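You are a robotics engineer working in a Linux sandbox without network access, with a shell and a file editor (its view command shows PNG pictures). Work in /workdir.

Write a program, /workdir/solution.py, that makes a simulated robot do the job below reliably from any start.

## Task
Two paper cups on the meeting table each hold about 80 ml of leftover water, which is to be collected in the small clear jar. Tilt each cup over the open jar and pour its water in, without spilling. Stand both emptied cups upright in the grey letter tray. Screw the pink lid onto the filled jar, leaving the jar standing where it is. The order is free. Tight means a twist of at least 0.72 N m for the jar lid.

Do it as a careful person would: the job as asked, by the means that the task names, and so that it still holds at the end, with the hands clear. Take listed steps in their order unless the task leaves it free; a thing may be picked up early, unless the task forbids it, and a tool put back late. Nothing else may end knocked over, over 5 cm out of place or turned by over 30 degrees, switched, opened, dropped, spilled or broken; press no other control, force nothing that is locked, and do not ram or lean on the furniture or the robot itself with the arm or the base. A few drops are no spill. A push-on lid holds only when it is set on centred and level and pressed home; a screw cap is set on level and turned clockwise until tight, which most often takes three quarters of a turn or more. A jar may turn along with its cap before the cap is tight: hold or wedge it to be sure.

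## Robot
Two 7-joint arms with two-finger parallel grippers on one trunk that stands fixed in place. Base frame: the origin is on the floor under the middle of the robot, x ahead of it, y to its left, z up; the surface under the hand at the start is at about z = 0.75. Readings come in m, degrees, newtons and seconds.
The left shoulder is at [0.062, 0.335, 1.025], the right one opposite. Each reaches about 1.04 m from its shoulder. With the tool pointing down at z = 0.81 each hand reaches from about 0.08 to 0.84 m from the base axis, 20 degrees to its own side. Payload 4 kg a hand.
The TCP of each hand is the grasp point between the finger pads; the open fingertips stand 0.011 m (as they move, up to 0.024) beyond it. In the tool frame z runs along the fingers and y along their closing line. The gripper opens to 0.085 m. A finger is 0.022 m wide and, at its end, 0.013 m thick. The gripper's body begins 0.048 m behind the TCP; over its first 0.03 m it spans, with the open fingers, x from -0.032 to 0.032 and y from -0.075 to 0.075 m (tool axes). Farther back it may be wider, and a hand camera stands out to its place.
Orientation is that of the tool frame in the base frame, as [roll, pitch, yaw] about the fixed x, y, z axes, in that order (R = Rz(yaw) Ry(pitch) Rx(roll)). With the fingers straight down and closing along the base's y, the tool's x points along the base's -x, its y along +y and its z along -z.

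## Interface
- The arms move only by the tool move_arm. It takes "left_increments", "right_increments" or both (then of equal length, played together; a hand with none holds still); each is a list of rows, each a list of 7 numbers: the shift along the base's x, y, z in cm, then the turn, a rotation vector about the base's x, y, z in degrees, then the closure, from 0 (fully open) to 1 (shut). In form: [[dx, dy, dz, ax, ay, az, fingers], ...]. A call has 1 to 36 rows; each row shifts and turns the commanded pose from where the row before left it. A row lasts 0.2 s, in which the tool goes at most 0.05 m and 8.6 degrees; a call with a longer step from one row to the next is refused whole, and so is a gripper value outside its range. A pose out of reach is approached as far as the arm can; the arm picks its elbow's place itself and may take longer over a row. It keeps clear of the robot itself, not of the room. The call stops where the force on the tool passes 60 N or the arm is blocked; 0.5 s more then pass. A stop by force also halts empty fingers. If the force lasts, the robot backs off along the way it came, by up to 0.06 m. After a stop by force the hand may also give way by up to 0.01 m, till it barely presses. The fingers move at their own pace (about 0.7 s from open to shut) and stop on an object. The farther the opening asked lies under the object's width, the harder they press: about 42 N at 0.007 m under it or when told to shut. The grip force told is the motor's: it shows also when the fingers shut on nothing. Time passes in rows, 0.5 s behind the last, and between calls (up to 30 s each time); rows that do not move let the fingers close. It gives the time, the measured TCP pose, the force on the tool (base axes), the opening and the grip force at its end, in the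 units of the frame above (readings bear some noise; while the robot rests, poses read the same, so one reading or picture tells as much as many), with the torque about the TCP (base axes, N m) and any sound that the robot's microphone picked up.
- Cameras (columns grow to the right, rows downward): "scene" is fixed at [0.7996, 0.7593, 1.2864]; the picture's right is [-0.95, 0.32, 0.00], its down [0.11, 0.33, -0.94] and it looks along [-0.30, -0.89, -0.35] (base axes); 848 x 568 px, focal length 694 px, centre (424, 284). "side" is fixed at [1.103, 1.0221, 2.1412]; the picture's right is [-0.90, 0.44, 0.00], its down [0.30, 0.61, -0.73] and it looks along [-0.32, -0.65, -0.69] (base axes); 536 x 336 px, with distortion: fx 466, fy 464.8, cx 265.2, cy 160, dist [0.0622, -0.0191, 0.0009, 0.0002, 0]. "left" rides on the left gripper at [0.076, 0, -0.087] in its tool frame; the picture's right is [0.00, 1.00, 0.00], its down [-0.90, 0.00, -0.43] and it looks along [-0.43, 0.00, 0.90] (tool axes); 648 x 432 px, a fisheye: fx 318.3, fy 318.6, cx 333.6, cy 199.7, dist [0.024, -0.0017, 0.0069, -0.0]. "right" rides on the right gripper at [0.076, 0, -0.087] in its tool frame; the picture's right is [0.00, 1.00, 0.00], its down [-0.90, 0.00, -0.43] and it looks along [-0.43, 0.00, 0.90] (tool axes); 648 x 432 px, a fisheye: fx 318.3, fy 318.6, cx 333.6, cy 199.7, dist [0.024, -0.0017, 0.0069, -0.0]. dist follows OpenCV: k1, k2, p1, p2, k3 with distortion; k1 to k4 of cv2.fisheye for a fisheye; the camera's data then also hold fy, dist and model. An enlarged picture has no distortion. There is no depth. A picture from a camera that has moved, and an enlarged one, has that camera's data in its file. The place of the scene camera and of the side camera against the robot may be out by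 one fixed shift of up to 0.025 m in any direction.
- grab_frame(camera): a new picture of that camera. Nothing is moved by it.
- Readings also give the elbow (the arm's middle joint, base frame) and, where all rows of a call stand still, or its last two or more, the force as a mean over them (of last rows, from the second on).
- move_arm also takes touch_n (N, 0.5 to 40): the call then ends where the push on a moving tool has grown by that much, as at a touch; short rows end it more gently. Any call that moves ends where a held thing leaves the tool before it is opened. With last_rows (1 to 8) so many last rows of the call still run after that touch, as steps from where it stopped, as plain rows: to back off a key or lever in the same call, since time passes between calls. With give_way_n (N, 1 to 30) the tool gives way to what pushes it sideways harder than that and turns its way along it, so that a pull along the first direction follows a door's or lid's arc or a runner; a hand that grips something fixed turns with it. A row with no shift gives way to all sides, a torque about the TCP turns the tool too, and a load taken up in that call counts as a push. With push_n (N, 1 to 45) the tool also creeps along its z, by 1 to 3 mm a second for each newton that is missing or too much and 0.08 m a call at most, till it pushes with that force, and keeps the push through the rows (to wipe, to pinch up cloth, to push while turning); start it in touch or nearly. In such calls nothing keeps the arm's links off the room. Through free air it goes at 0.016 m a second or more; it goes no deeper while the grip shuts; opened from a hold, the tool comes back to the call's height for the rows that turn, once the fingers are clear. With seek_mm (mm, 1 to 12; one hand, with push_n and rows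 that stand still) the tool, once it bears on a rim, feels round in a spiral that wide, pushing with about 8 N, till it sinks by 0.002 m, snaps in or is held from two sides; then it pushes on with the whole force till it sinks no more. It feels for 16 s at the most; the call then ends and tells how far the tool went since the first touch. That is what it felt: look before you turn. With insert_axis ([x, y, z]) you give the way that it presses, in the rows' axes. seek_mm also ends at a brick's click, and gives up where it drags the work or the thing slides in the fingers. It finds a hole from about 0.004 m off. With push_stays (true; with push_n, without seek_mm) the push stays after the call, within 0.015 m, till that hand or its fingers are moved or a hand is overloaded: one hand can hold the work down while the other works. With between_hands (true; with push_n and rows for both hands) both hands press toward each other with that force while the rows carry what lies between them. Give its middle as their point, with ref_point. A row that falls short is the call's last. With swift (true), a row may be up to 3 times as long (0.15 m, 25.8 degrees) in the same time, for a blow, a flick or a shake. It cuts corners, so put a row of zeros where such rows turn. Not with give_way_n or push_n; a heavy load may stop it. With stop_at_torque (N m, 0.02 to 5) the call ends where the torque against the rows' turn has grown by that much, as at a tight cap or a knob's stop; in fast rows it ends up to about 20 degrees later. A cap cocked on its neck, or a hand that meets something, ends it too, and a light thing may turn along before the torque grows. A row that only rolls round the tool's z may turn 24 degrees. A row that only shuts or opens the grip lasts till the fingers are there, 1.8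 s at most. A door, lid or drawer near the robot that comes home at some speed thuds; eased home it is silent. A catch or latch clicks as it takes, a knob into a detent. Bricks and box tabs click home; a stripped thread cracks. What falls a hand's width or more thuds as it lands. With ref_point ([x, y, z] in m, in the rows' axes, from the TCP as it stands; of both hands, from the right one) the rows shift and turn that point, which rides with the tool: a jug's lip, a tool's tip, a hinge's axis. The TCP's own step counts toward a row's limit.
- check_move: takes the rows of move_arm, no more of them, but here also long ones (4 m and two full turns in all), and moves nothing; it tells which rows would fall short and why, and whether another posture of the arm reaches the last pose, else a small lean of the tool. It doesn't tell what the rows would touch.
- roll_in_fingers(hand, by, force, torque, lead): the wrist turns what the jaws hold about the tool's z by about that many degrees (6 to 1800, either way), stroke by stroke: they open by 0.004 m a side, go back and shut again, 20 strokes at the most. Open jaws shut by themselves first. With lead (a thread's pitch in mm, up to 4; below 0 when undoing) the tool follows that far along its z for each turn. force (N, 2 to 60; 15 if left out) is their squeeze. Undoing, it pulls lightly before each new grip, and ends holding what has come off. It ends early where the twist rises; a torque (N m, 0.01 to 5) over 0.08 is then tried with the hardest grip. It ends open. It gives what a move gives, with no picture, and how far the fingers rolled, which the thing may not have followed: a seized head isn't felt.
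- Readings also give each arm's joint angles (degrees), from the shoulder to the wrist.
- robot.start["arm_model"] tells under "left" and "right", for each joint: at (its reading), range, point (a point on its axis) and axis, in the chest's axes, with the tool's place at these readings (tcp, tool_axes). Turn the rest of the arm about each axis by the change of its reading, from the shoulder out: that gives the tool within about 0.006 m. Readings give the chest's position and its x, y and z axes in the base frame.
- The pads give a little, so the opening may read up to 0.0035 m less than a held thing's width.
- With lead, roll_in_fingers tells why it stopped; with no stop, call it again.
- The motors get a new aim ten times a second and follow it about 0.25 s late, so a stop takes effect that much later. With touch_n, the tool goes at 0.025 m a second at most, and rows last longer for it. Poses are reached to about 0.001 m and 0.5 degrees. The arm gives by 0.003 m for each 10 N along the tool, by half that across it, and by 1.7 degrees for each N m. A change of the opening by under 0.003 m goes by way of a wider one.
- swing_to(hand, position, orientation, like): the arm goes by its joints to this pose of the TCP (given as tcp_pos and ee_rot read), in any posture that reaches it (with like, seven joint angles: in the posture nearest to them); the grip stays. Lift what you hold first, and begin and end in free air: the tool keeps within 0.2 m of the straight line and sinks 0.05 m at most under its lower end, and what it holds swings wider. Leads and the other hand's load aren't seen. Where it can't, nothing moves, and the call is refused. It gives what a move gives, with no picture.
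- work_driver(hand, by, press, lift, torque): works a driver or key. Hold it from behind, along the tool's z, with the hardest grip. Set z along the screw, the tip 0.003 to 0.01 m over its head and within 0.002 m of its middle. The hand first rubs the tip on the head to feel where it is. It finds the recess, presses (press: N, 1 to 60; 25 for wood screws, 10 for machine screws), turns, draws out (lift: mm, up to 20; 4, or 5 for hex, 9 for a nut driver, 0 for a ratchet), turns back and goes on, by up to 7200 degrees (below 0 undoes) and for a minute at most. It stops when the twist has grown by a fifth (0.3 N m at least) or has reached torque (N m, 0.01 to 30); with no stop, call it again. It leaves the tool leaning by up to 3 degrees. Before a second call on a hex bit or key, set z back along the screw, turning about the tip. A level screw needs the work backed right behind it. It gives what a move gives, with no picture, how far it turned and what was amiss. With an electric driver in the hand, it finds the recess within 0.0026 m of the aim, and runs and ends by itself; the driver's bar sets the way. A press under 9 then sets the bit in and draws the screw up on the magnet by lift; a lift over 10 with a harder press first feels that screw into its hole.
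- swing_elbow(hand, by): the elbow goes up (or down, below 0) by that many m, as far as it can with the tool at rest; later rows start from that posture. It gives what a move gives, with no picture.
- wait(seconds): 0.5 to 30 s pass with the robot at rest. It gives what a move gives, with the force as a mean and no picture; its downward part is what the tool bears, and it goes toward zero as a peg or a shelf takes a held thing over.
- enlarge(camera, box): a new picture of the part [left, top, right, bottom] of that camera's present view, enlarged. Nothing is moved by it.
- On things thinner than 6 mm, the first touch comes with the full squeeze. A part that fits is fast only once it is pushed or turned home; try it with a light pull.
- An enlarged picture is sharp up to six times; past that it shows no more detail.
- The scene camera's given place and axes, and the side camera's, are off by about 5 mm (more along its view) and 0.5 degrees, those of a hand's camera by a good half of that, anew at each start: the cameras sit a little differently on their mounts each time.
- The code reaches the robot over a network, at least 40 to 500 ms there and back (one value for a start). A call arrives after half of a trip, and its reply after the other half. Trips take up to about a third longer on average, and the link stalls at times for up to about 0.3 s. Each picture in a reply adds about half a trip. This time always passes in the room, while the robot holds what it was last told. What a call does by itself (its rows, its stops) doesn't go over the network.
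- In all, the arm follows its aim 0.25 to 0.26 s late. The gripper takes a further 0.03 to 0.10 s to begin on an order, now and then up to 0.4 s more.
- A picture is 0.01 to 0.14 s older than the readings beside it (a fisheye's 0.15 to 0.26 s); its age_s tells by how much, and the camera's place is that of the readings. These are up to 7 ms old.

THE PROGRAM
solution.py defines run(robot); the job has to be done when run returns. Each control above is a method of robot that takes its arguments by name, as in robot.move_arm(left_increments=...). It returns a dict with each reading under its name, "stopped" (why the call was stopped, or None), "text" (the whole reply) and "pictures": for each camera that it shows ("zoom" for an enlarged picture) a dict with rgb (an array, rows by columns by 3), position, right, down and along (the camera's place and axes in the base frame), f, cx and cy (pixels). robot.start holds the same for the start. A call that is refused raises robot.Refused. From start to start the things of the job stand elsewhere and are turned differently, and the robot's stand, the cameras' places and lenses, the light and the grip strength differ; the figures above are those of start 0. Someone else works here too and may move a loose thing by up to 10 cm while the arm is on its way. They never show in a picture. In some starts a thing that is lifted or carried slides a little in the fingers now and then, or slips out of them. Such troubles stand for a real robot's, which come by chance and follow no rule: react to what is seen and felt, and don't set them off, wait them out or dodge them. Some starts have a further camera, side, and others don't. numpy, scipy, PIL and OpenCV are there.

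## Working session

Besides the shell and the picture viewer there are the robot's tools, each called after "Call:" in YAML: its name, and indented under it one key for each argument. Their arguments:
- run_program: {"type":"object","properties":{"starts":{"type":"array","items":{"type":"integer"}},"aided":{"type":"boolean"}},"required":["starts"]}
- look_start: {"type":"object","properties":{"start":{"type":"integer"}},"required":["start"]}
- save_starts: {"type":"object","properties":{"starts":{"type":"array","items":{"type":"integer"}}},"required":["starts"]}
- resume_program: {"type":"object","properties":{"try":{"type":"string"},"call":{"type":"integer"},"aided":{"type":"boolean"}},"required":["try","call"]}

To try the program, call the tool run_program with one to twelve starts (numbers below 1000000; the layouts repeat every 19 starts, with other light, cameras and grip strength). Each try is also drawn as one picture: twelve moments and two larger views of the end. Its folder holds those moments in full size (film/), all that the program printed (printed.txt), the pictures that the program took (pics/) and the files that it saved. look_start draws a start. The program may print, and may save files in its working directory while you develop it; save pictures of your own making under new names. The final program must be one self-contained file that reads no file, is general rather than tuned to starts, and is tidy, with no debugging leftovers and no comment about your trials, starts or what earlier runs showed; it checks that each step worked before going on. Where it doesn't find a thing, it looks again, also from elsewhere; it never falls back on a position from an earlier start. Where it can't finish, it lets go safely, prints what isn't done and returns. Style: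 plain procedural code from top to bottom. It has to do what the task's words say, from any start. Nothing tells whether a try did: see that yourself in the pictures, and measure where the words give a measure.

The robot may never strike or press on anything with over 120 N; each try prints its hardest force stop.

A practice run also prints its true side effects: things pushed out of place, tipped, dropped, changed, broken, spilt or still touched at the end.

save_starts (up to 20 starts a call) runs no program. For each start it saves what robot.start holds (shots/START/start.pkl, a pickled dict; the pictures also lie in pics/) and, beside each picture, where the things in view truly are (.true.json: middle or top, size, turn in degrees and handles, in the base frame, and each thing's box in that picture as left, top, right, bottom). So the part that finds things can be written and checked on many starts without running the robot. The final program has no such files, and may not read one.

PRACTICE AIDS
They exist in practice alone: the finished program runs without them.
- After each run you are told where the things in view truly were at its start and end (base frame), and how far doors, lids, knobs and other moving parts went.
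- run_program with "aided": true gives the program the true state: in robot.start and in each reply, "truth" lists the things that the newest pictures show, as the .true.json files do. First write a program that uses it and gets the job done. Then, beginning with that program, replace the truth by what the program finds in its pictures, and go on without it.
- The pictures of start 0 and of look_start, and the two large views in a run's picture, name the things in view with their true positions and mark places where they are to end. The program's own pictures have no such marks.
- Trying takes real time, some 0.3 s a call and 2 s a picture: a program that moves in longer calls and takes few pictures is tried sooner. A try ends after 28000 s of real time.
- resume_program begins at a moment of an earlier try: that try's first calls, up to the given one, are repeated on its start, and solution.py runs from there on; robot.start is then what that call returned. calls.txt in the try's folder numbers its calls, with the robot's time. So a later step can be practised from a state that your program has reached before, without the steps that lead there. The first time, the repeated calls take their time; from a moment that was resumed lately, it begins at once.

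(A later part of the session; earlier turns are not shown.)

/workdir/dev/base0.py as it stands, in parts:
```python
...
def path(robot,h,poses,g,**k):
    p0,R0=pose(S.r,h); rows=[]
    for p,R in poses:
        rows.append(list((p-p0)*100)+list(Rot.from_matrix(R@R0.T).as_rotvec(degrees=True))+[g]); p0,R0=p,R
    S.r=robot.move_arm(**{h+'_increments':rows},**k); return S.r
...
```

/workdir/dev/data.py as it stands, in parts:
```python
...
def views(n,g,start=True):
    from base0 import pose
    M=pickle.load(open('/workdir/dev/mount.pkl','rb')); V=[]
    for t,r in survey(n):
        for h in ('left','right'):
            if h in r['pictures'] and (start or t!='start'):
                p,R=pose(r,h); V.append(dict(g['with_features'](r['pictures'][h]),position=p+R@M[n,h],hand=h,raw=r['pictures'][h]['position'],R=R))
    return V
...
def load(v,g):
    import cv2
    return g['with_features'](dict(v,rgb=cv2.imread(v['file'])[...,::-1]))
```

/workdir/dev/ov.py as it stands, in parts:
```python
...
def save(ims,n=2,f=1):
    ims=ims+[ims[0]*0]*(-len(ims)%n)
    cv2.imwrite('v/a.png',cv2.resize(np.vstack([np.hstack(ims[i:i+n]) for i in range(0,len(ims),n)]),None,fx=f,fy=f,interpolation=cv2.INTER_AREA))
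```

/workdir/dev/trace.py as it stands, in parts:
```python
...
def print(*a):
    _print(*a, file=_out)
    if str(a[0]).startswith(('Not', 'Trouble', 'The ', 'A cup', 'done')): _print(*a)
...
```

Call:
run_program:
  starts: [240,241,242,243,244,245,246,247,248,249,250,251]

```text
start 240: the program ran to its end; ended at 393 s after 195 calls; force stops 0; side effects: none; picture: runs/051_start240/film.png
truly, at the start (base frame, m): paper cup middle [0.747, 0.293, 0.806], turned 41.0 degrees; plastic jar middle [0.674, 0.0, 0.796], turned -156.0 degrees; letter tray top [0.985, -0.072, 0.754], turned -107.0 degrees; paper cup middle [0.774, -0.319, 0.806], turned -36.0 degrees; jar lid middle [0.57, -0.1, 0.757], turned -90.0 degrees
truly, at the end (base frame, m): paper cup middle [1.025, -0.093, 0.81], turned 3.0 degrees; plastic jar middle [0.672, 0.003, 0.796], turned -170.0 degrees; letter tray top [0.985, -0.072, 0.754], turned -107.0 degrees; paper cup middle [0.926, -0.019, 0.81], turned -50.0 degrees
truly, parts that move: cable box lid turns from 0 (shut) to 105 (open) degrees: -0 at the start, -0 to -0 on the way, -0 at the end
A cup is poured out: it got 0.89 N lighter.
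A cup is poured out: it got 1.09 N lighter.
The lid is tight: it took a twist of 1.23 N m after 282 degrees.
The job is done.

start 241: the program ran to its end; ended at 631 s after 254 calls; force stops 0; side effects: none; picture: runs/051_start241/film.png
truly, at the start (base frame, m): paper cup middle [0.605, 0.272, 0.806], turned -143.0 degrees; plastic jar middle [0.763, 0.092, 0.796], turned 32.0 degrees; letter tray top [0.912, -0.177, 0.754], turned 78.0 degrees; paper cup middle [0.789, -0.401, 0.806], turned 98.0 degrees
truly, at the end (base frame, m): paper cup middle [0.987, -0.202, 0.81], turned 161.0 degrees; plastic jar middle [0.76, 0.089, 0.796], turned 22.0 degrees; letter tray top [0.912, -0.177, 0.754], turned 78.0 degrees; paper cup middle [0.891, -0.116, 0.81], turned 125.0 degrees
truly, parts that move: cable box lid turns from 0 (shut) to 105 (open) degrees: -0 at the start, -0 to -0 on the way, -0 at the end
A cup is poured out: it got 0.86 N lighter.
A cup is poured out: it got 0.80 N lighter.
Trouble: the lid has slipped from the fingers
The lid is tight: it took a twist of 1.18 N m after 277 degrees.
The job is done.

start 242: the program ran to its end; ended at 428 s after 202 calls; force stops 0; side effects: none; picture: runs/051_start242/film.png
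truly, at the start (base frame, m): paper cup middle [0.684, 0.421, 0.806], turned 45.0 degrees; plastic jar middle [0.782, -0.081, 0.796], turned -163.0 degrees; letter tray top [0.972, 0.029, 0.754], turned -179.0 degrees; paper cup middle [0.615, -0.402, 0.806], turned -34.0 degrees; jar lid middle [0.62, -0.05, 0.757], turned -90.0 degrees
truly, at the end (base frame, m): paper cup middle [0.979, -0.006, 0.81], turned -20.0 degrees; plastic jar middle [0.779, -0.082, 0.796], turned -171.0 degrees; letter tray top [0.972, 0.029, 0.754], turned -179.0 degrees; paper cup middle [1.025, 0.126, 0.81], turned 11.0 degrees
truly, parts that move: cable box lid turns from 0 (shut) to 105 (open) degrees: -0 at the start, -0 to -0 on the way, -0 at the end; side chair seat turns from 0 (shut) to 360 (open) degrees: -0 at the start, -0 to -0 on the way, -0 at the end
A cup is poured out: it got 0.67 N lighter.
A cup is poured out: it got 0.69 N lighter.
The lid is tight: it took a twist of 1.22 N m after 275 degrees.
The job is done.

start 243: the program ran to its end; ended at 470 s after 223 calls; force stops 0; side effects: none; picture: runs/051_start243/film.png
truly, at the start (base frame, m): paper cup middle [0.261, 0.533, 0.806], turned -123.0 degrees; plastic jar middle [0.543, 0.362, 0.796], turned -60.0 degrees; letter tray top [0.584, 0.866, 0.754], turned -161.0 degrees; paper cup middle [0.81, 0.326, 0.806], turned -16.0 degrees; jar lid middle [0.438, 0.439, 0.757], turned -45.0 degrees
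truly, at the end (base frame, m): paper cup middle [0.647, 0.833, 0.81], turned 162.0 degrees; plastic jar middle [0.541, 0.363, 0.796], turned -60.0 degrees; letter tray top [0.584, 0.866, 0.754], turned -161.0 degrees; paper cup middle [0.581, 0.977, 0.81], turned 31.0 degrees; jar lid middle [0.541, 0.363, 0.839], turned -160.0 degrees
truly, parts that move: cable box lid turns from 0 (shut) to 105 (open) degrees: -0 at the start, -0 to -0 on the way, -0 at the end; white pen button slides from 0 (shut) to 5 (open) mm: -0 at the start, -0 to -0 on the way, -0 at the end
A cup is poured out: it got 0.69 N lighter.
A cup is poured out: it got 0.60 N lighter.
The lid is tight: it took a twist of 1.13 N m after 267 degrees.
The job is done.

start 244: the program ran to its end; ended at 527 s after 206 calls; force stops 0; side effects: none; picture: runs/051_start244/film.png
truly, at the start (base frame, m): paper cup middle [0.378, 0.82, 0.806], turned -28.0 degrees; plastic jar middle [0.512, 0.324, 0.796], turned -26.0 degrees; letter tray top [0.611, 0.583, 0.754], turned 51.0 degrees; paper cup middle [0.835, 0.329, 0.806], turned 91.0 degrees; jar lid middle [0.438, 0.439, 0.757], turned -45.0 degrees; letter tray middle [0.611, 0.583, 0.782], turned 51.0 degrees
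truly, at the end (base frame, m): paper cup middle [0.584, 0.671, 0.81], turned -32.0 degrees; plastic jar middle [0.511, 0.326, 0.796], turned -27.0 degrees; letter tray top [0.611, 0.583, 0.754], turned 51.0 degrees; paper cup middle [0.711, 0.546, 0.81], turned 45.0 degrees; jar lid middle [0.511, 0.326, 0.839], turned -165.0 degrees
truly, parts that move: cable box lid turns from 0 (shut) to 105 (open) degrees: -0 at the start, -0 to -0 on the way, -0 at the end
A cup is poured out: it got 0.73 N lighter.
A cup is poured out: it got 0.99 N lighter.
The lid is tight: it took a twist of 1.07 N m after 267 degrees.
The job is done.

start 245: the program ran to its end; ended at 417 s after 201 calls; force stops 0; side effects: none; picture: runs/051_start245/film.png
truly, at the start (base frame, m): paper cup middle [0.35, 0.214, 0.806], turned -73.0 degrees; plastic jar middle [0.522, -0.273, 0.796], turned -8.0 degrees; letter tray top [0.976, -0.093, 0.754], turned -145.0 degrees; paper cup middle [0.468, -0.391, 0.806], turned -110.0 degrees; jar lid middle [0.42, -0.15, 0.757], turned -90.0 degrees
truly, at the end (base frame, m): paper cup middle [1.001, -0.145, 0.81], turned -163.0 degrees; plastic jar middle [0.52, -0.273, 0.796], turned -7.0 degrees; letter tray top [0.976, -0.093, 0.754], turned -145.0 degrees; paper cup middle [0.957, -0.013, 0.81], turned -100.0 degrees; jar lid middle [0.52, -0.273, 0.839], turned 145.0 degrees
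truly, parts that move: cable box lid turns from 0 (shut) to 105 (open) degrees: -0 at the start, -0 to -0 on the way, -0 at the end
A cup is poured out: it got 0.97 N lighter.
A cup is poured out: it got 0.84 N lighter.
The lid is tight: it took a twist of 1.18 N m after 267 degrees.
The job is done.

start 246: the program ran to its end; ended at 1138 s after 560 calls; force stops 0; side effects: cup broken; cup broken; picture: runs/051_start246/film.png
truly, at the start (base frame, m): paper cup middle [0.384, 0.012, 0.806], turned 64.0 degrees; plastic jar middle [0.503, 0.018, 0.796], turned 93.0 degrees; letter tray top [0.834, 0.028, 0.754], turned 114.0 degrees; paper cup middle [0.591, -0.41, 0.806], turned -60.0 degrees; jar lid middle [0.42, -0.15, 0.757], turned -90.0 degrees
truly, at the end (base frame, m): paper cup middle [0.803, 0.049, 0.81], turned -135.0 degrees; plastic jar middle [0.505, 0.018, 0.796], turned 94.0 degrees; letter tray top [0.834, 0.028, 0.754], turned 114.0 degrees; paper cup middle [0.941, 0.024, 0.81], turned -22.0 degrees
truly, parts that move: cable box lid turns from 0 (shut) to 105 (open) degrees: -0 at the start, -0 to -0 on the way, -0 at the end; white pen button slides from 0 (shut) to 5 (open) mm: -0 at the start, -0 to -0 on the way, -0 at the end; clear pen button slides from 0 (shut) to 5 (open) mm: -0 at the start, -0 to -0 on the way, -0 at the end; red pen button slides from 0 (shut) to 5 (open) mm: -0 at the start, -0 to -0 on the way, -0 at the end
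A cup is poured out: it got 0.68 N lighter.
Trouble: the cup has slipped from the fingers
Trouble: the cup has slipped from the fingers
Trouble: the cup has slipped from the fingers
Trouble: the cup has slipped from the fingers
A cup is poured out: it got 0.77 N lighter.
Trouble: the lid has slipped from the fingers
Trouble: the lid has slipped from the fingers
Trouble: the lid has slipped from the fingers
The lid is tight: it took a twist of 1.11 N m after 267 degrees.
The job is done.

start 247: the program ran to its end; ended at 413 s after 198 calls; force stops 0; side effects: none; picture: runs/051_start247/film.png
truly, at the start (base frame, m): paper cup middle [0.311, 0.008, 0.806], turned 15.0 degrees; plastic jar middle [0.496, 0.013, 0.796], turned 171.0 degrees; letter tray top [0.865, -0.218, 0.754], turned 168.0 degrees; paper cup middle [0.407, -0.276, 0.806], turned -12.0 degrees; jar lid middle [0.32, -0.15, 0.757], turned -90.0 degrees
truly, at the end (base frame, m): paper cup middle [0.937, -0.133, 0.81], turned 106.0 degrees; plastic jar middle [0.497, 0.012, 0.796], turned 162.0 degrees; letter tray top [0.865, -0.218, 0.754], turned 168.0 degrees; paper cup middle [0.853, -0.233, 0.81], turned 31.0 degrees
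truly, parts that move: cable box lid turns from 0 (shut) to 105 (open) degrees: -0 at the start, -0 to -0 on the way, -0 at the end
A cup is poured out: it got 1.18 N lighter.
A cup is poured out: it got 1.03 N lighter.
The lid is tight: it took a twist of 1.12 N m after 277 degrees.
The job is done.

start 248: the program ran to its end; ended at 398 s after 197 calls; force stops 0; side effects: none; picture: runs/051_start248/film.png
truly, at the start (base frame, m): paper cup middle [0.669, 0.31, 0.806], turned -21.0 degrees; plastic jar middle [0.695, 0.09, 0.796], turned 178.0 degrees; letter tray top [0.983, 0.031, 0.754], turned 105.0 degrees; paper cup middle [0.631, -0.433, 0.806], turned 147.0 degrees; jar lid middle [0.57, -0.1, 0.757], turned -90.0 degrees
truly, at the end (base frame, m): paper cup middle [0.886, -0.046, 0.81], turned -37.0 degrees; plastic jar middle [0.695, 0.09, 0.796], turned 177.0 degrees; letter tray top [0.983, 0.031, 0.754], turned 105.0 degrees; paper cup middle [0.996, 0.067, 0.81], turned -173.0 degrees
truly, parts that move: cable box lid turns from 0 (shut) to 105 (open) degrees: -0 at the start, -0 to -0 on the way, -0 at the end; red pen button slides from 0 (shut) to 5 (open) mm: -0 at the start, -0 to -0 on the way, -0 at the end
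A cup is poured out: it got 0.72 N lighter.
A cup is poured out: it got 0.71 N lighter.
The lid is tight: it took a twist of 1.10 N m after 267 degrees.
The job is done.

start 249: the program ran to its end; ended at 422 s after 203 calls; force stops 0; side effects: none; picture: runs/051_start249/film.png
truly, at the start (base frame, m): paper cup middle [0.601, 0.062, 0.806], turned 145.0 degrees; plastic jar middle [0.416, -0.281, 0.796], turned -103.0 degrees; letter tray top [0.961, -0.074, 0.754], turned -35.0 degrees; paper cup middle [0.575, -0.418, 0.806], turned -75.0 degrees; jar lid middle [0.42, -0.15, 0.757], turned -90.0 degrees
truly, at the end (base frame, m): paper cup middle [0.945, -0.151, 0.81], turned -178.0 degrees; plastic jar middle [0.416, -0.279, 0.796], turned -105.0 degrees; letter tray top [0.961, -0.074, 0.754], turned -35.0 degrees; paper cup middle [0.989, -0.019, 0.81], turned -93.0 degrees; jar lid middle [0.416, -0.279, 0.839], turned 125.0 degrees
truly, parts that move: cable box lid turns from 0 (shut) to 105 (open) degrees: -0 at the start, -0 to -0 on the way, -0 at the end
A cup is poured out: it got 0.63 N lighter.
A cup is poured out: it got 0.76 N lighter.
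The lid is tight: it took a twist of 1.08 N m after 268 degrees.
The job is done.

start 250: the program ran to its end; ended at 420 s after 203 calls; force stops 0; side effects: none; picture: runs/051_start250/film.png
truly, at the start (base frame, m): paper cup middle [0.534, 0.296, 0.806], turned -99.0 degrees; plastic jar middle [0.383, -0.262, 0.796], turned -107.0 degrees; letter tray top [0.972, -0.045, 0.754], turned -103.0 degrees; paper cup middle [0.577, -0.435, 0.806], turned -71.0 degrees; jar lid middle [0.42, -0.15, 0.757], turned -90.0 degrees
truly, at the end (base frame, m): paper cup middle [0.899, 0.002, 0.81], turned -111.0 degrees; plastic jar middle [0.384, -0.26, 0.796], turned -113.0 degrees; letter tray top [0.972, -0.045, 0.754], turned -103.0 degrees; paper cup middle [0.982, -0.08, 0.81], turned -23.0 degrees; jar lid middle [0.384, -0.26, 0.839], turned 127.0 degrees
truly, parts that move: cable box lid turns from 0 (shut) to 105 (open) degrees: -0 at the start, -0 to -0 on the way, -0 at the end
A cup is poured out: it got 0.77 N lighter.
A cup is poured out: it got 0.90 N lighter.
The lid is tight: it took a twist of 1.07 N m after 272 degrees.
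The job is done.

start 251: the program ran to its end; ended at 557 s after 276 calls; force stops 0; side effects: none; picture: runs/051_start251/film.png
truly, at the start (base frame, m): paper cup middle [0.548, 0.105, 0.806], turned -105.0 degrees; plastic jar middle [0.59, -0.093, 0.796], turned -48.0 degrees; letter tray top [0.997, -0.143, 0.754], turned -10.0 degrees; paper cup middle [0.371, -0.459, 0.806], turned -164.0 degrees; jar lid middle [0.37, -0.2, 0.757], turned -90.0 degrees
truly, at the end (base frame, m): paper cup middle [0.994, -0.22, 0.81], turned -97.0 degrees; plastic jar middle [0.59, -0.089, 0.796], turned -60.0 degrees; letter tray top [0.997, -0.143, 0.754], turned -10.0 degrees; paper cup middle [0.97, -0.042, 0.81], turned -119.0 degrees
truly, parts that move: cable box lid turns from 0 (shut) to 105 (open) degrees: -0 at the start, -0 to -0 on the way, -0 at the end
A cup is poured out: it got 0.86 N lighter.
A cup is poured out: it got 0.39 N lighter.
Trouble: the lid has slipped from the fingers
The lid is tight: it took a twist of 1.22 N m after 282 degrees.
The job is done.
```

View /workdir/runs/051_start246/film.png

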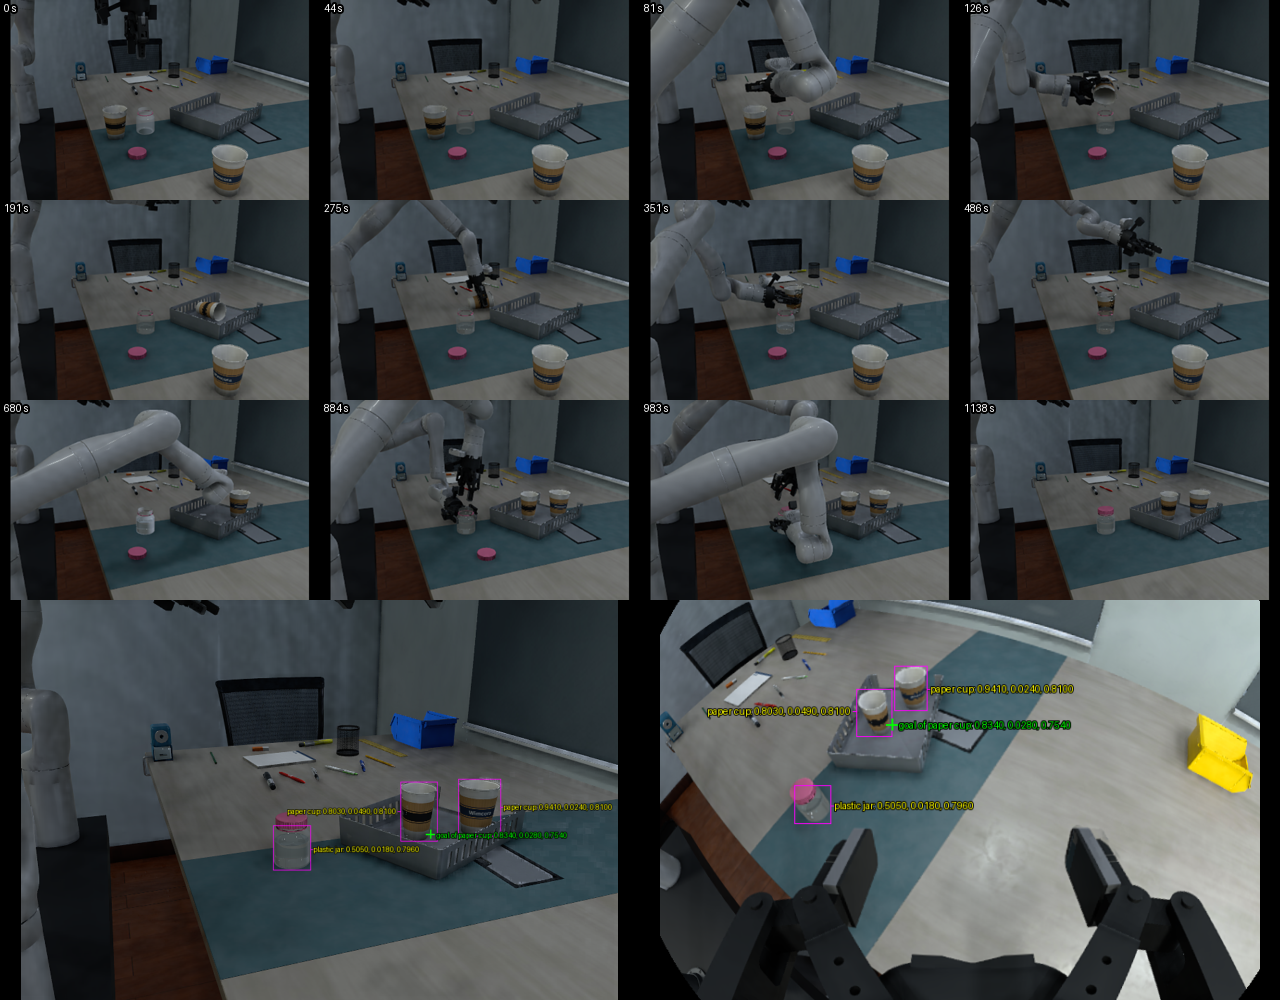

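```bash
cd /workdir && ls runs/051_start246 runs/051_start246/film; ls runs/051_start246/pics/*.png | xargs -n1 basename | tr '\n' ' '; cat runs/051_start246/printed.txt | tail -5
```

```text
runs/051_start246:
calls.txt
film
film.png
pics
printed.txt
solution.py

runs/051_start246/film:
00_0s.png
01_44s.png
02_81s.png
03_126s.png
04_191s.png
05_275s.png
06_351s.png
07_486s.png
08_680s.png
09_884s.png
10_983s.png
11_1138s.png
Trouble: the lid has slipped from the fingers
Trouble: the lid has slipped from the fingers
Trouble: the lid has slipped from the fingers
The lid is tight: it took a twist of 1.11 N m after 267 degrees.
The job is done.
```

```bash
cd /workdir && cat dev/sheet2.py; python3 - <<'E'
from PIL import Image, ImageDraw
import glob
ns=[89,92,108,137,139,144,145,157,160,165,167,177,184,185,197,200,216,220,221,237,243,245,256,260,261,267,274,275,277,284,285,293,296,298,299,306]
W,H=270,180
s=Image.new('RGB',(6*W,6*H))
for i,n in enumerate(ns):
    f=glob.glob(f'runs/051_start246/pics/{n:03d}_*.png')[0]
    im=Image.open(f).convert('RGB').resize((W,H)); ImageDraw.Draw(im).text((3,3),f.split('/')[-1][:-4],fill=(255,255,0))
    s.paste(im,((i%6)*W,(i//6)*H))
s.save('v/a.png')
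E
awk '$1>=85 && $1<=320 {printf "%s:%s:%s ", $1,$2,substr($4,1,2)}' runs/051_start246/calls.txt
```

```text
import sys,cv2,glob,json,numpy as np
d=sys.argv[1]; ims=[]
for n in sys.argv[2:]:
    f=glob.glob(f'runs/{d}/pics/{int(n):03d}_*.png')[0]; im=cv2.imread(f); J=json.load(open(f[:-4]+'.json'))
    print(n,np.round(J['position'],3),np.round(J['along'],2))
    cv2.putText(im,f.split('/')[-1],(10,420),0,.8,(0,0,255),2); ims.append(im)
ims+=[ims[0]*0]*(-len(ims)%3)
cv2.imwrite('v/a.png',cv2.resize(np.vstack([np.hstack(ims[i:i+3]) for i in range(0,len(ims),3)]),None,fx=.7,fy=.7,interpolation=cv2.INTER_AREA))
85:202.6:gr 86:208.6:mo 87:209.9:mo 88:211.5:mo 89:212.9:mo 90:214.2:mo 91:218.4:mo 92:220.8:sw 93:222.5:sw 94:224.4:sw 95:224.4:ch 96:226.6:mo 97:230.2:mo 98:231.7:mo 99:234.1:mo 100:236.4:mo 101:238.5:sw 102:242.5:sw 103:248.3:sw 104:248.4:gr 105:248.5:gr 106:259.3:sw 107:263.4:sw 108:265.2:sw 109:265.2:ch 110:265.3:gr 111:269.2:mo 112:269.2:gr 113:274.9:mo 114:276.4:mo 115:280.6:mo 116:280.6:gr 117:284.1:gr 118:287.7:sw 119:291.8:sw 120:293.8:sw 121:295.4:sw 122:296.8:sw 123:298.4:sw 124:298.4:ch 125:298.4:gr 126:298.6:gr 127:302.0:mo 128:302.0:gr 129:307.4:mo 130:307.4:gr 131:310.5:mo 132:311.9:mo 133:313.0:mo 134:316.2:mo 135:316.2:gr 136:318.6:mo 137:318.6:gr 138:318.7:gr 139:323.0:sw 140:331.5:sw 141:337.9:sw 142:338.0:ch 143:338.0:gr 144:338.1:gr 145:342.0:mo 146:342.0:gr 147:344.9:mo 148:346.2:mo 149:347.6:mo 150:349.0:mo 151:350.8:mo 152:350.8:gr 153:353.1:gr 154:364.3:mo 155:365.7:sw 156:366.9:sw 157:368.2:sw 158:369.5:sw 159:374.3:sw 160:374.4:ch 161:374.4:gr 162:374.5:gr 163:377.6:mo 164:377.6:gr 165:379.4:mo 166:380.5:mo 167:380.6:gr 168:382.7:mo 169:384.6:mo 170:388.0:sw 171:390.6:sw 172:390.6:gr 173:390.7:gr 174:400.6:sw 175:404.7:sw 176:407.6:sw 177:410.2:sw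 178:410.2:ch 179:410.3:gr 180:414.5:mo 181:414.5:gr 182:421.0:mo 183:422.5:mo 184:426.7:mo 185:426.8:gr 186:429.5:gr 187:433.2:sw 188:435.2:sw 189:437.4:sw 190:441.6:sw 191:443.4:sw 192:445.1:sw 193:446.6:sw 194:448.1:sw 195:448.2:ch 196:448.2:gr 197:448.3:gr 198:450.8:mo 199:451.1:gr 200:456.3:mo 201:456.3:gr 202:459.8:mo 203:461.1:mo 204:462.5:mo 205:465.7:mo 206:465.7:gr 207:468.2:mo 208:468.2:gr 209:468.4:gr 210:474.1:sw 211:482.8:sw 212:485.8:sw 213:489.3:sw 214:489.4:ch 215:489.4:gr 216:489.5:gr 217:494.0:mo 218:494.1:gr 219:496.9:mo 220:498.5:mo 221:500.2:mo 222:500.3:gr 223:500.9:gr 224:503.8:mo 225:506.6:sw 226:508.5:sw 227:510.3:sw 228:510.3:ch 229:510.4:gr 230:513.7:mo 231:513.7:gr 232:513.9:gr 233:516.5:mo 234:519.1:wa 235:519.1:gr 236:519.3:gr 237:521.8:mo 238:521.8:gr 239:528.8:mo 240:531.8:wa 241:537.0:mo 242:539.5:wa 243:542.3:mo 244:542.3:gr 245:545.5:gr 246:561.1:sw 247:562.7:sw 248:564.5:sw 249:564.6:ch 250:564.6:gr 251:564.8:gr 252:568.1:mo 253:568.1:gr 254:573.5:mo 255:573.5:gr 256:576.7:mo 257:576.8:gr 258:577.3:gr 259:595.0:mo 260:598.9:sw 261:598.9:ch 262:599.0:gr 263:599.1:gr 264:602.2:mo 265:602.2:gr 266:607.4:mo 267:607.4:gr 268:610.4:mo 269:611.8:mo 270:612.9:mo 271:616.1:mo 272:616.1:gr 273:618.6:mo 274:618.6:gr 275:618.7:gr 276:625.2:sw 277:628.1:sw 278:638.9:sw 279:645.0:sw 280:645.0:ch 281:645.1:gr 282:645.2:gr 283:648.2:mo 284:648.3:gr 285:651.0:mo 286:652.4:mo 287:653.6:mo 288:654.8:mo 289:656.2:mo 290:658.0:mo 291:658.0:gr 292:661.6:gr 293:666.5:mo 294:669.0:sw 295:673.2:sw 296:677.1:sw 297:677.1:ch 298:677.2:gr 299:677.3:gr 300:680.4:mo 301:680.4:gr 302:680.9:gr 303:685.0:mo 304:687.0:sw 305:687.0:ch 306:687.1:gr 307:687.2:gr 308:690.3:mo 309:690.4:gr 310:695.0:mo 311:696.2:mo 312:696.2:gr 313:696.8:gr 314:702.3:mo 315:705.2:sw 316:705.2:ch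 317:705.3:gr 318:705.4:gr 319:708.7:mo 320:708.8:gr 
```

View /workdir/v/a.png

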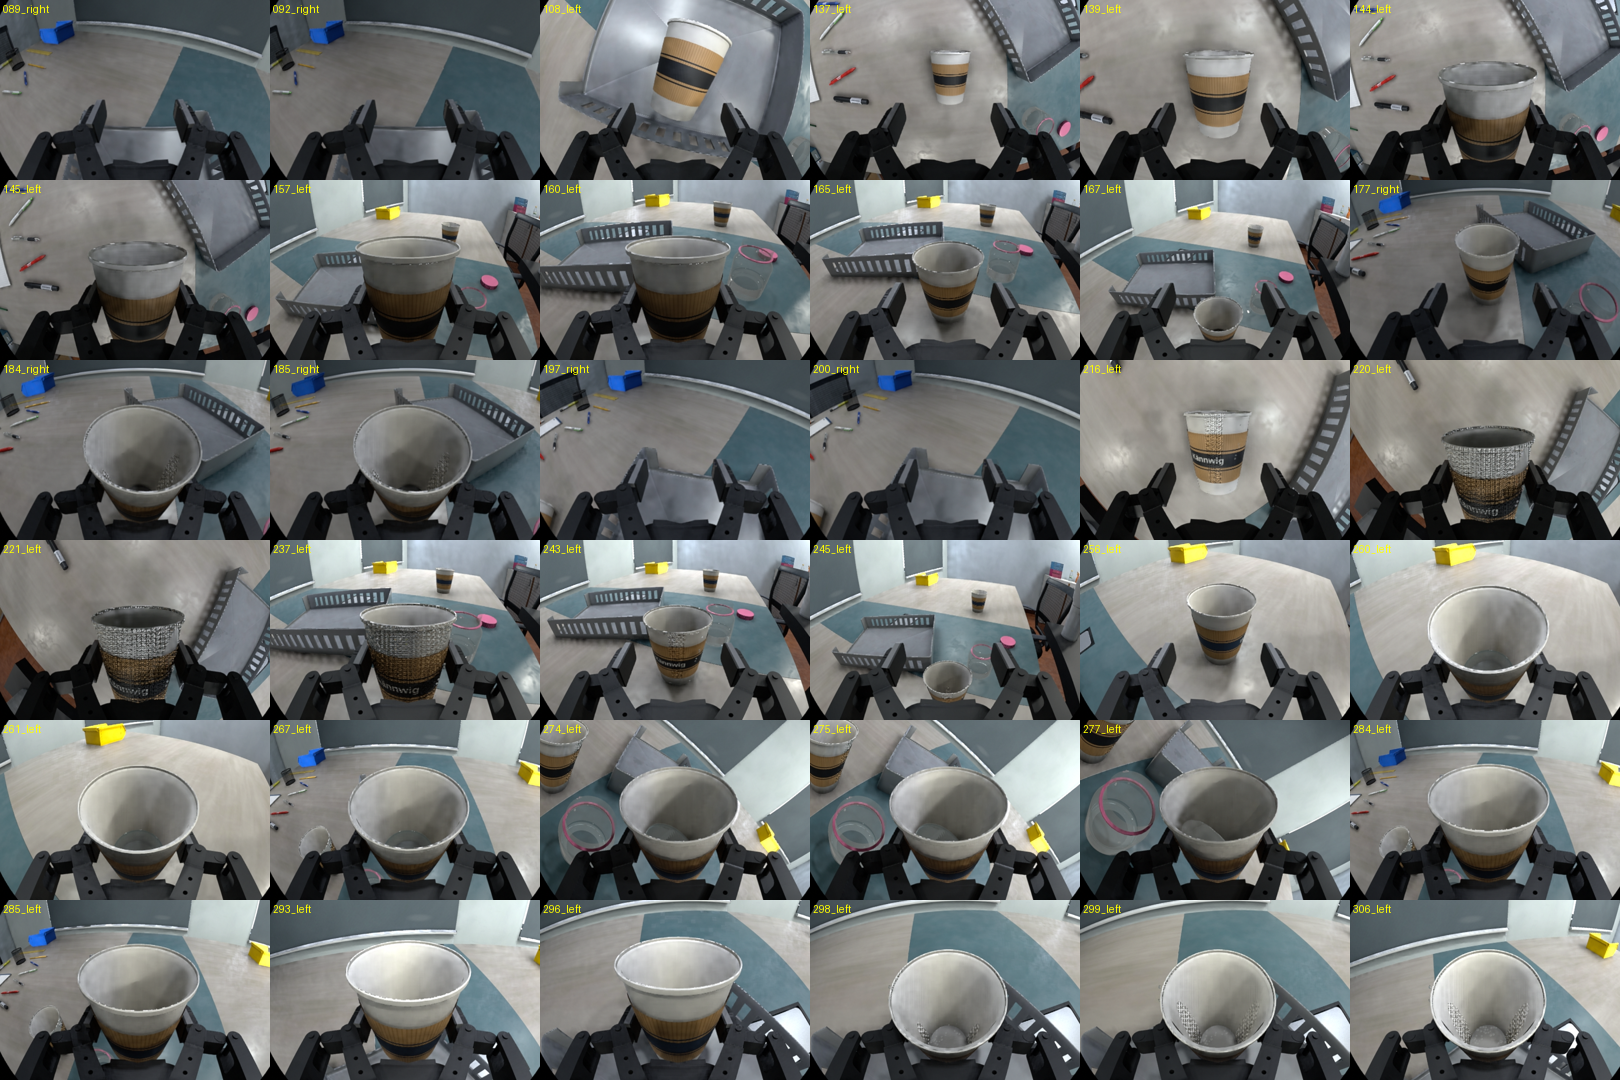

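```bash
cd /workdir && cat runs/051_start246/pics/298_left.json; echo; python3 - <<'E'
import glob,json,os
P=sorted(glob.glob('runs/051_start246/pics/*.json'))
P=[p for p in P if not os.path.basename(p).startswith('000')]
G=[l.split() for l in open('runs/051_start246/calls.txt') if 'grab' in l]
print(len(P),len(G))
for p,g in zip(P,G):
    n=int(os.path.basename(p)[:3])
    if 136<n<186 or 255<n<316: print(os.path.basename(p)[:-5],g[0],g[1],[round(x,3) for x in json.load(open(p))['position']],end=' | ')
E
python3 dev/sheet2.py 051_start246 165 177 184 285 293 296 298 299 306 >/dev/null
```

```text
{"position": [0.8926, 0.0475, 0.9283], "right": [-0.1683, -0.9857, -0.0023], "down": [-0.7281, 0.1259, -0.6737], "along": [0.6644, -0.1117, -0.739], "f": 318.3, "cx": 333.6, "cy": 199.7, "fy": 318.6, "dist": [0.024, -0.0017, 0.0069, -0.0], "model": "fisheye", "age_s": 0.22}
156 156
137_left 110 265.3 [0.697, 0.252, 1.072] | 139_left 112 269.2 [0.703, 0.248, 0.954] | 144_left 116 280.6 [0.72, 0.245, 1.071] | 145_left 117 284.1 [0.72, 0.245, 1.071] | 154_left 125 298.4 [0.559, 0.221, 1.054] | 155_right 126 298.6 [0.411, -0.48, 1.341] | 157_left 128 302.0 [0.56, 0.22, 1.006] | 160_left 130 307.4 [0.56, 0.221, 0.915] | 165_left 135 316.2 [0.532, 0.291, 0.938] | 167_left 137 318.6 [0.532, 0.292, 1.057] | 168_right 138 318.7 [0.411, -0.48, 1.341] | 174_right 143 338.0 [0.437, 0.15, 1.066] | 175_left 144 338.1 [0.412, 0.479, 1.339] | 177_right 146 342.0 [0.436, 0.15, 0.941] | 184_right 152 350.8 [0.519, 0.154, 0.934] | 185_right 153 353.1 [0.519, 0.154, 0.934] | 256_left 218 494.1 [0.507, -0.286, 0.939] | 260_left 222 500.3 [0.552, -0.354, 0.933] | 261_left 223 500.9 [0.552, -0.354, 0.933] | 267_left 229 510.4 [0.446, -0.065, 1.063] | 270_left 231 513.7 [0.436, -0.016, 1.036] | 271_right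 232 513.9 [0.411, -0.479, 1.341] | 274_left 235 519.1 [0.437, -0.014, 0.963] | 275_left 236 519.3 [0.437, -0.014, 0.963] | 277_left 238 521.8 [0.428, -0.001, 0.936] | 284_left 244 542.3 [0.446, -0.065, 1.063] | 285_left 245 545.5 [0.446, -0.065, 1.063] | 290_left 250 564.6 [0.882, 0.051, 1.065] | 291_right 251 564.8 [0.411, -0.479, 1.341] | 293_left 253 568.1 [0.881, 0.051, 1.013] | 296_left 255 573.5 [0.893, 0.047, 0.93] | 298_left 257 576.8 [0.893, 0.048, 0.928] | 299_left 258 577.3 [0.893, 0.048, 0.928] | 303_left 262 599.0 [0.874, 0.051, 1.064] | 304_right 263 599.1 [0.411, -0.479, 1.341] | 306_left 265 602.2 [0.874, 0.053, 1.022] | 309_left 267 607.4 [0.887, 0.046, 0.936] | 314_left 272 616.1 [0.82, 0.073, 0.961] | 
```

View /workdir/v/a.png

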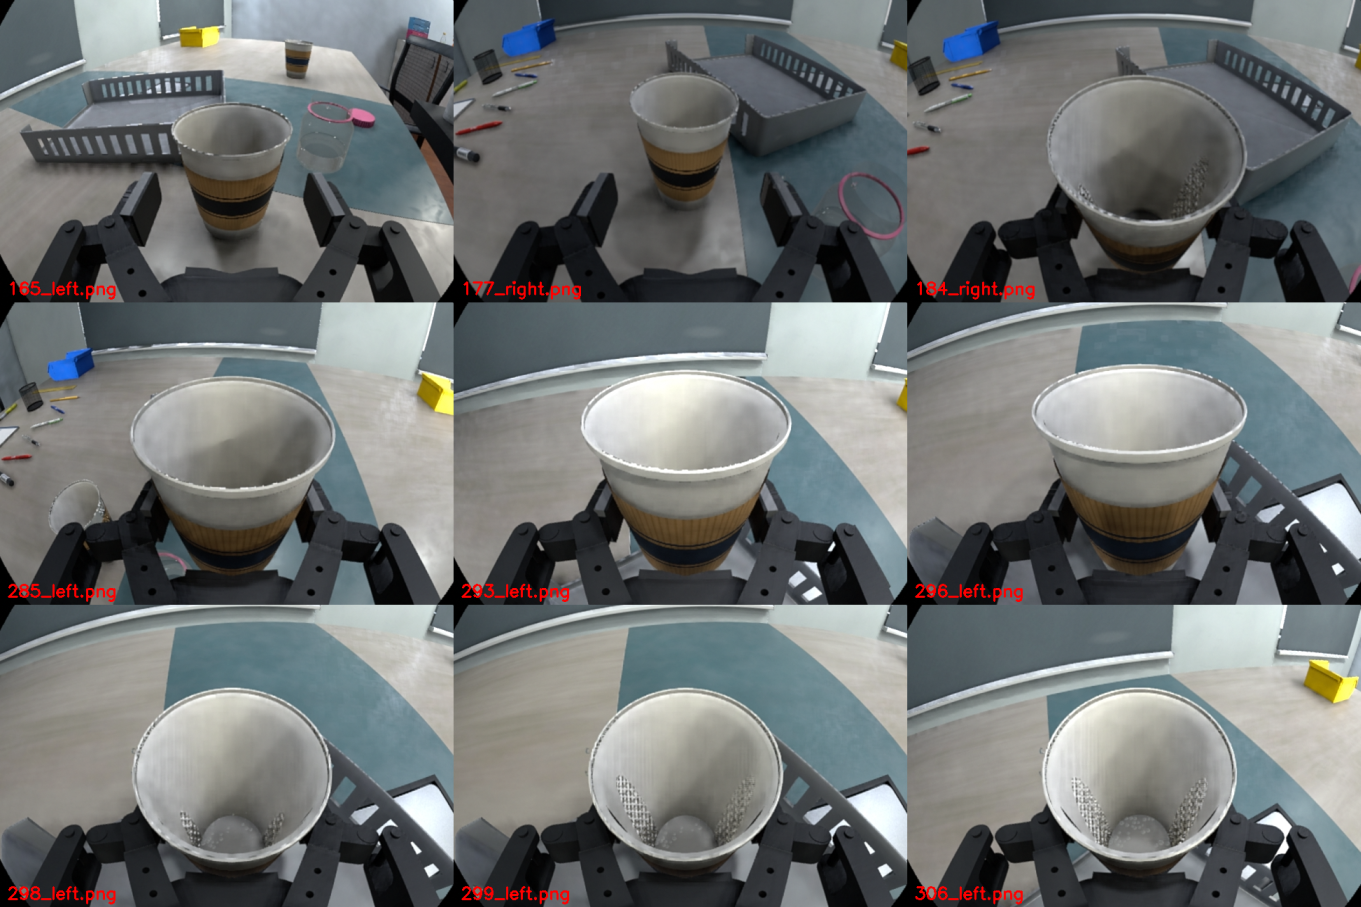

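```bash
cd /workdir && python3 - <<'E'
import glob,pickle,re,collections,numpy as np
print('TIGHTENINGS')
for f in sorted(glob.glob('runs/0[1-4]*/views.pkl')):
    try: L=pickle.load(open(f,'rb'))
    except Exception: continue
    for a,b in zip(L,L[1:]):
        if 'force' in a and a['hand']==b['hand'] and abs(a['gap']-b['gap']-.0032)<1e-5:
            print(f[5:-10],a['t'],round(a['gap'],4),a['read_gap'],a['force'],'->',b['read_gap'],b['force'])
print('PINCHES')
cnt=collections.Counter(); first=[]
for f in sorted(glob.glob('runs/0[2-4]*/moves.txt')):
    rows=[]
    for l in open(f):
        m=re.match(r"(\S+) (\w+) (\d+) rows (\[.*?\]) elbow.* F \[.*?\] (\S+) (\S+) (.*)",l)
        if m: rows.append((float(m[1]),m[2],int(m[3]),eval(m[4]),float(m[5]),float(m[6]),'left the tool' in m[7]))
    i=1
    while i<len(rows)-1:
        r=rows[i]
        if r[2]==3 and .0635<r[4]<.076 and rows[i-1][4]>.083 and rows[i-1][1]==r[1] and r[5]<15 and r[3][2]<.83:
            j=i
            while j<len(rows)-1 and rows[j][2]==3 and rows[j][4]<.08: j+=1
            cnt[j-i]+=1
            if r[3][2]>.8: first.append(r[5])
            if j-i>1 and r[3][2]>.8: print(f[5:-10],r[0],round(r[3][2],3),[(x[4],x[5],'L' if x[6] else '') for x in rows[i:j+1]])
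            i=j
        i+=1
print(cnt,np.percentile(first,[0,2,10,50,90,98,100]))
E
```

```text
TIGHTENINGS
017_start103 226.8 0.0749 0.0758 1.9 -> 0.0709 5.5
018_start113 269.1 0.0685 0.0691 2.2 -> 0.0667 4.3
018_start117 172.4 0.0685 0.0683 0.3 -> 0.066 1.6
018_start117 175.3 0.0653 0.066 1.6 -> 0.0633 3.2
030_start9 175.7 0.0685 0.0686 0.8 -> 0.0654 2.1
030_start9 177.9 0.0653 0.0654 2.1 -> 0.0662 11.6
031_start18 612.0 0.0685 0.0685 0.9 -> 0.0657 1.6
031_start18 613.8 0.0653 0.0657 1.6 -> 0.0632 4.2
031_start3 525.9 0.0685 0.0688 0.9 -> 0.0652 1.6
031_start3 527.9 0.0653 0.0652 1.6 -> 0.0631 3.0
031_start8 711.2 0.0685 0.0683 0.7 -> 0.0661 1.4
031_start8 712.9 0.0653 0.0661 1.4 -> 0.0632 3.8
041_start2 203.1 0.0685 0.0687 1.1 -> 0.0661 0.9
041_start2 205.0 0.0653 0.0661 0.9 -> 0.0636 3.0
042_start13 153.2 0.0685 0.0687 1.5 -> 0.0656 2.1
042_start13 155.3 0.0653 0.0656 2.1 -> 0.0633 3.6
043_start13 159.3 0.0685 0.0693 0.6 -> 0.0652 2.1
043_start13 161.3 0.0653 0.0652 2.1 -> 0.0633 3.3
PINCHES
023_start150 202.2 0.814 [(0.0701, 2.7, ''), (0.069, 4.6, ''), (0.069, 5.3, '')]
041_start1 637.5 0.815 [(0.0736, 1.5, 'L'), (0.0686, 4.6, ''), (0.0686, 4.3, '')]
042_start11 87.6 0.813 [(0.0701, 3.1, 'L'), (0.0681, 5.0, ''), (0.0681, 4.6, '')]
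043_start103 119.3 0.813 [(0.0692, 2.3, ''), (0.0675, 3.2, ''), (0.0708, 0.8, 'L'), (0.0647, 6.0, ''), (0.0641, 4.3, '')]
043_start239 695.1 0.815 [(0.0705, 3.0, ''), (0.0689, 7.2, ''), (0.0689, 6.0, '')]
Counter({1: 254, 2: 10, 3: 4, 4: 3}) [1.5   3.292 4.5   5.3   6.2   7.652 8.5  ]
```

```bash
cd /workdir && awk '$1>=18 && $1<=45 {printf "%s:%s:%s ", $1,$2,substr($4,1,2)}' runs/051_start246/calls.txt; echo; awk '$1>100 && $1<135' runs/043_start103/moves.txt | cut -c1-60,130-330 | head -14; sed -n '/^119.3\|^11[0-9]/,+0p' runs/043_start103/trace.txt; grep -n "hold\|true" runs/043_start103/trace.txt | head -12
```

```text
18:50.7:gr 19:52.8:sw 20:52.9:gr 21:63.2:sw 22:65.2:sw 23:76.0:sw 24:76.0:gr 25:78.7:sw 26:80.9:sw 27:80.9:ch 28:81.0:gr 29:81.1:gr 30:84.3:mo 31:84.3:gr 32:87.1:mo 33:89.1:mo 34:90.9:mo 35:90.9:gr 36:91.5:gr 37:94.2:mo 38:96.7:sw 39:99.2:sw 40:102.0:sw 41:104.8:sw 42:107.3:sw 43:107.3:ch 44:107.4:gr 45:110.4:mo 
101.1 left 3 rows [0.4106, -0.4733, 0.838] elbow [0.1852, -00.5, 0.8] 0.0853 0.0 []
103.3 left 7 rows [0.4118, -0.4733, 0.8167] elbow [0.1921, - 0.4, -0.4] 0.0853 0.0 []
106.8 left 13 rows [0.3683, -0.4123, 0.8544] elbow [0.1749,  0.3, -0.8] 0.0853 0.1 []
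109.7 left 8 rows [0.3685, -0.4124, 0.9701] elbow [0.1513, 00.4, 0.5] 0.0853 0.1 []
114.3 left 8 rows [0.368, -0.4095, 0.8438] elbow [0.1674, -06, -0.4] 0.0853 0.0 []
117.7 left 10 rows [0.4146, -0.4748, 0.8135] elbow [0.1916,  0.2, 0.4] 0.0853 0.1 []
119.3 left 3 rows [0.4147, -0.4745, 0.8133] elbow [0.1916, -0.4, 1.0] 0.0692 2.3 []
120.9 left 3 rows [0.4146, -0.4744, 0.8134] elbow [0.1916, --0.4, 0.3] 0.0675 3.2 []
122.8 left 3 rows [0.414, -0.475, 0.8117] elbow [0.1891, -0..9, 0.1] 0.0708 0.8 ['stopped in row 3 (left hand): the held thing left the tool; the commanded pose is now the measured one']
124.9 left 3 rows [0.4145, -0.4749, 0.8115] elbow [0.1881, -.6, -0.2] 0.0647 6.0 []
126.9 left 6 rows [0.4139, -0.4735, 0.8369] elbow [0.1848, -0.1, -0.8] 0.0641 4.3 []
131.2 left 9 rows [0.4132, -0.4716, 0.9676] elbow [0.1634, --0.1, -1.8] 0.0641 4.8 []
134.7 left 0 rows [0.5111, -0.3721, 0.9703] elbow [0.2671, 00.4, -1.2] 0.0641 4.6 []
11:96.2 hold left [  3.8   0.8 -23.1] lean 13.1 fit 0.54 grip 0.0659 21.8
12:      true (array([  3.7,   2.7, -31.5]), 1) pitch/roll [14.  0.]
16:126.9 hold left [ 3.5 -1.   1.7] lean 12.9 fit 0.45 grip 0.0641 4.3
17:      true (array([ 4.1, -0.4, -4.9]), 0) pitch/roll [14.  0.]
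18:126.9 hold left [ 3.7 -0.6  1.5] lean 12.9 fit 0.45 grip 0.0641 4.3
19:      true (array([ 4.1, -0.4, -4.9]), 0) pitch/roll [14.  0.]
21:137.4 hold left [ 4.7 -0.5  1.9] lean 11.9 fit 0.52 grip 0.0641 5.1
22:      true (array([ 4.2,  0.1, -5.2]), 1) pitch/roll [13.  0.]
24:148.4 hold left [ 4.9 -0.1  2.2] lean 11.4 fit 0.45 grip 0.0641 4.3
25:      true (array([ 3.9, -0.4, -4.7]), 40) pitch/roll [12. 41.]
26:151.8 hold left [ 4.1 -0.1  1.4] lean 12.4 fit 0.51 grip 0.0641 5.1
27:      true (array([ 4. ,  0.4, -4.5]), 53) pitch/roll [11. 55.]
```

```bash
cd /workdir && awk '$1>84 && $1<102' runs/043_start103/moves.txt | sed 's/elbow.*F \[[^]]*\]//' | cut -c1-200; python3 - <<'E'
import pickle,glob,os
L=pickle.load(open('runs/043_start103/views.pkl','rb'))
P=sorted(p for p in glob.glob('runs/043_start103/pics/*.png') if not os.path.basename(p).startswith('000'))
for p,v in list(zip(P,L))[8:26]: print(os.path.basename(p),v['t'],v['gap'],v['read_gap'],v['force'],end=' | ')
E
```

```text
88.4 left 8 rows [0.3694, -0.4114, 0.8437]  0.0852 0.0 []
91.6 left 9 rows [0.409, -0.4739, 0.8141]  0.0852 0.1 []
93.7 left 3 rows [0.4088, -0.4738, 0.8163]  0.0699 6.3 []
96.2 left 6 rows [0.4116, -0.4735, 0.8385]  0.0659 21.8 []
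98.0 left 33 rows [0.4117, -0.4729, 0.8379]  0.0701 6.9 ['stopped in row 2 (left hand): the held thing left the tool; the commanded pose is now the measured one']
99.3 left 31 rows [0.4116, -0.4738, 0.8379]  0.0701 4.5 ["stopped in row 3 (left hand): the force on the tool changed by as much as was asked; the commanded pose now lies on the row's line, as far alo
101.1 left 3 rows [0.4106, -0.4733, 0.838]  0.0853 0.0 []
036_left.png 78.9 0.085 0.0852 0.1 | 041_left.png 83.9 0.085 0.0852 0.1 | 042_right.png 83.9 0.085 0.0852 0.1 | 044_left.png 88.4 0.085 0.0852 0.0 | 049_left.png 96.2 0.0685 0.0659 21.8 | 057_left.png 106.8 0.085 0.0853 0.1 | 061_left.png 109.7 0.085 0.0853 0.1 | 062_right.png 109.7 0.085 0.0852 0.0 | 064_left.png 114.3 0.085 0.0853 0.0 | 073_left.png 126.9 0.064 0.0641 4.3 | 074_left.png 126.9 0.064 0.0641 4.3 | 080_left.png 137.4 0.064 0.0641 5.1 | 082_left.png 141.5 0.064 0.0641 4.6 | 083_right.png 141.5 0.085 0.0852 0.0 | 087_left.png 148.4 0.064 0.0641 4.3 | 088_left.png 148.4 0.064 0.0641 4.3 | 091_left.png 151.8 0.064 0.0641 5.1 | 099_left.png 174.1 0.064 0.0647 4.8 | 
```

```bash
cd /workdir && python3 dev/sheet2.py 043_start103 49 57 73 >/dev/null
```

```text
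(no output)
```

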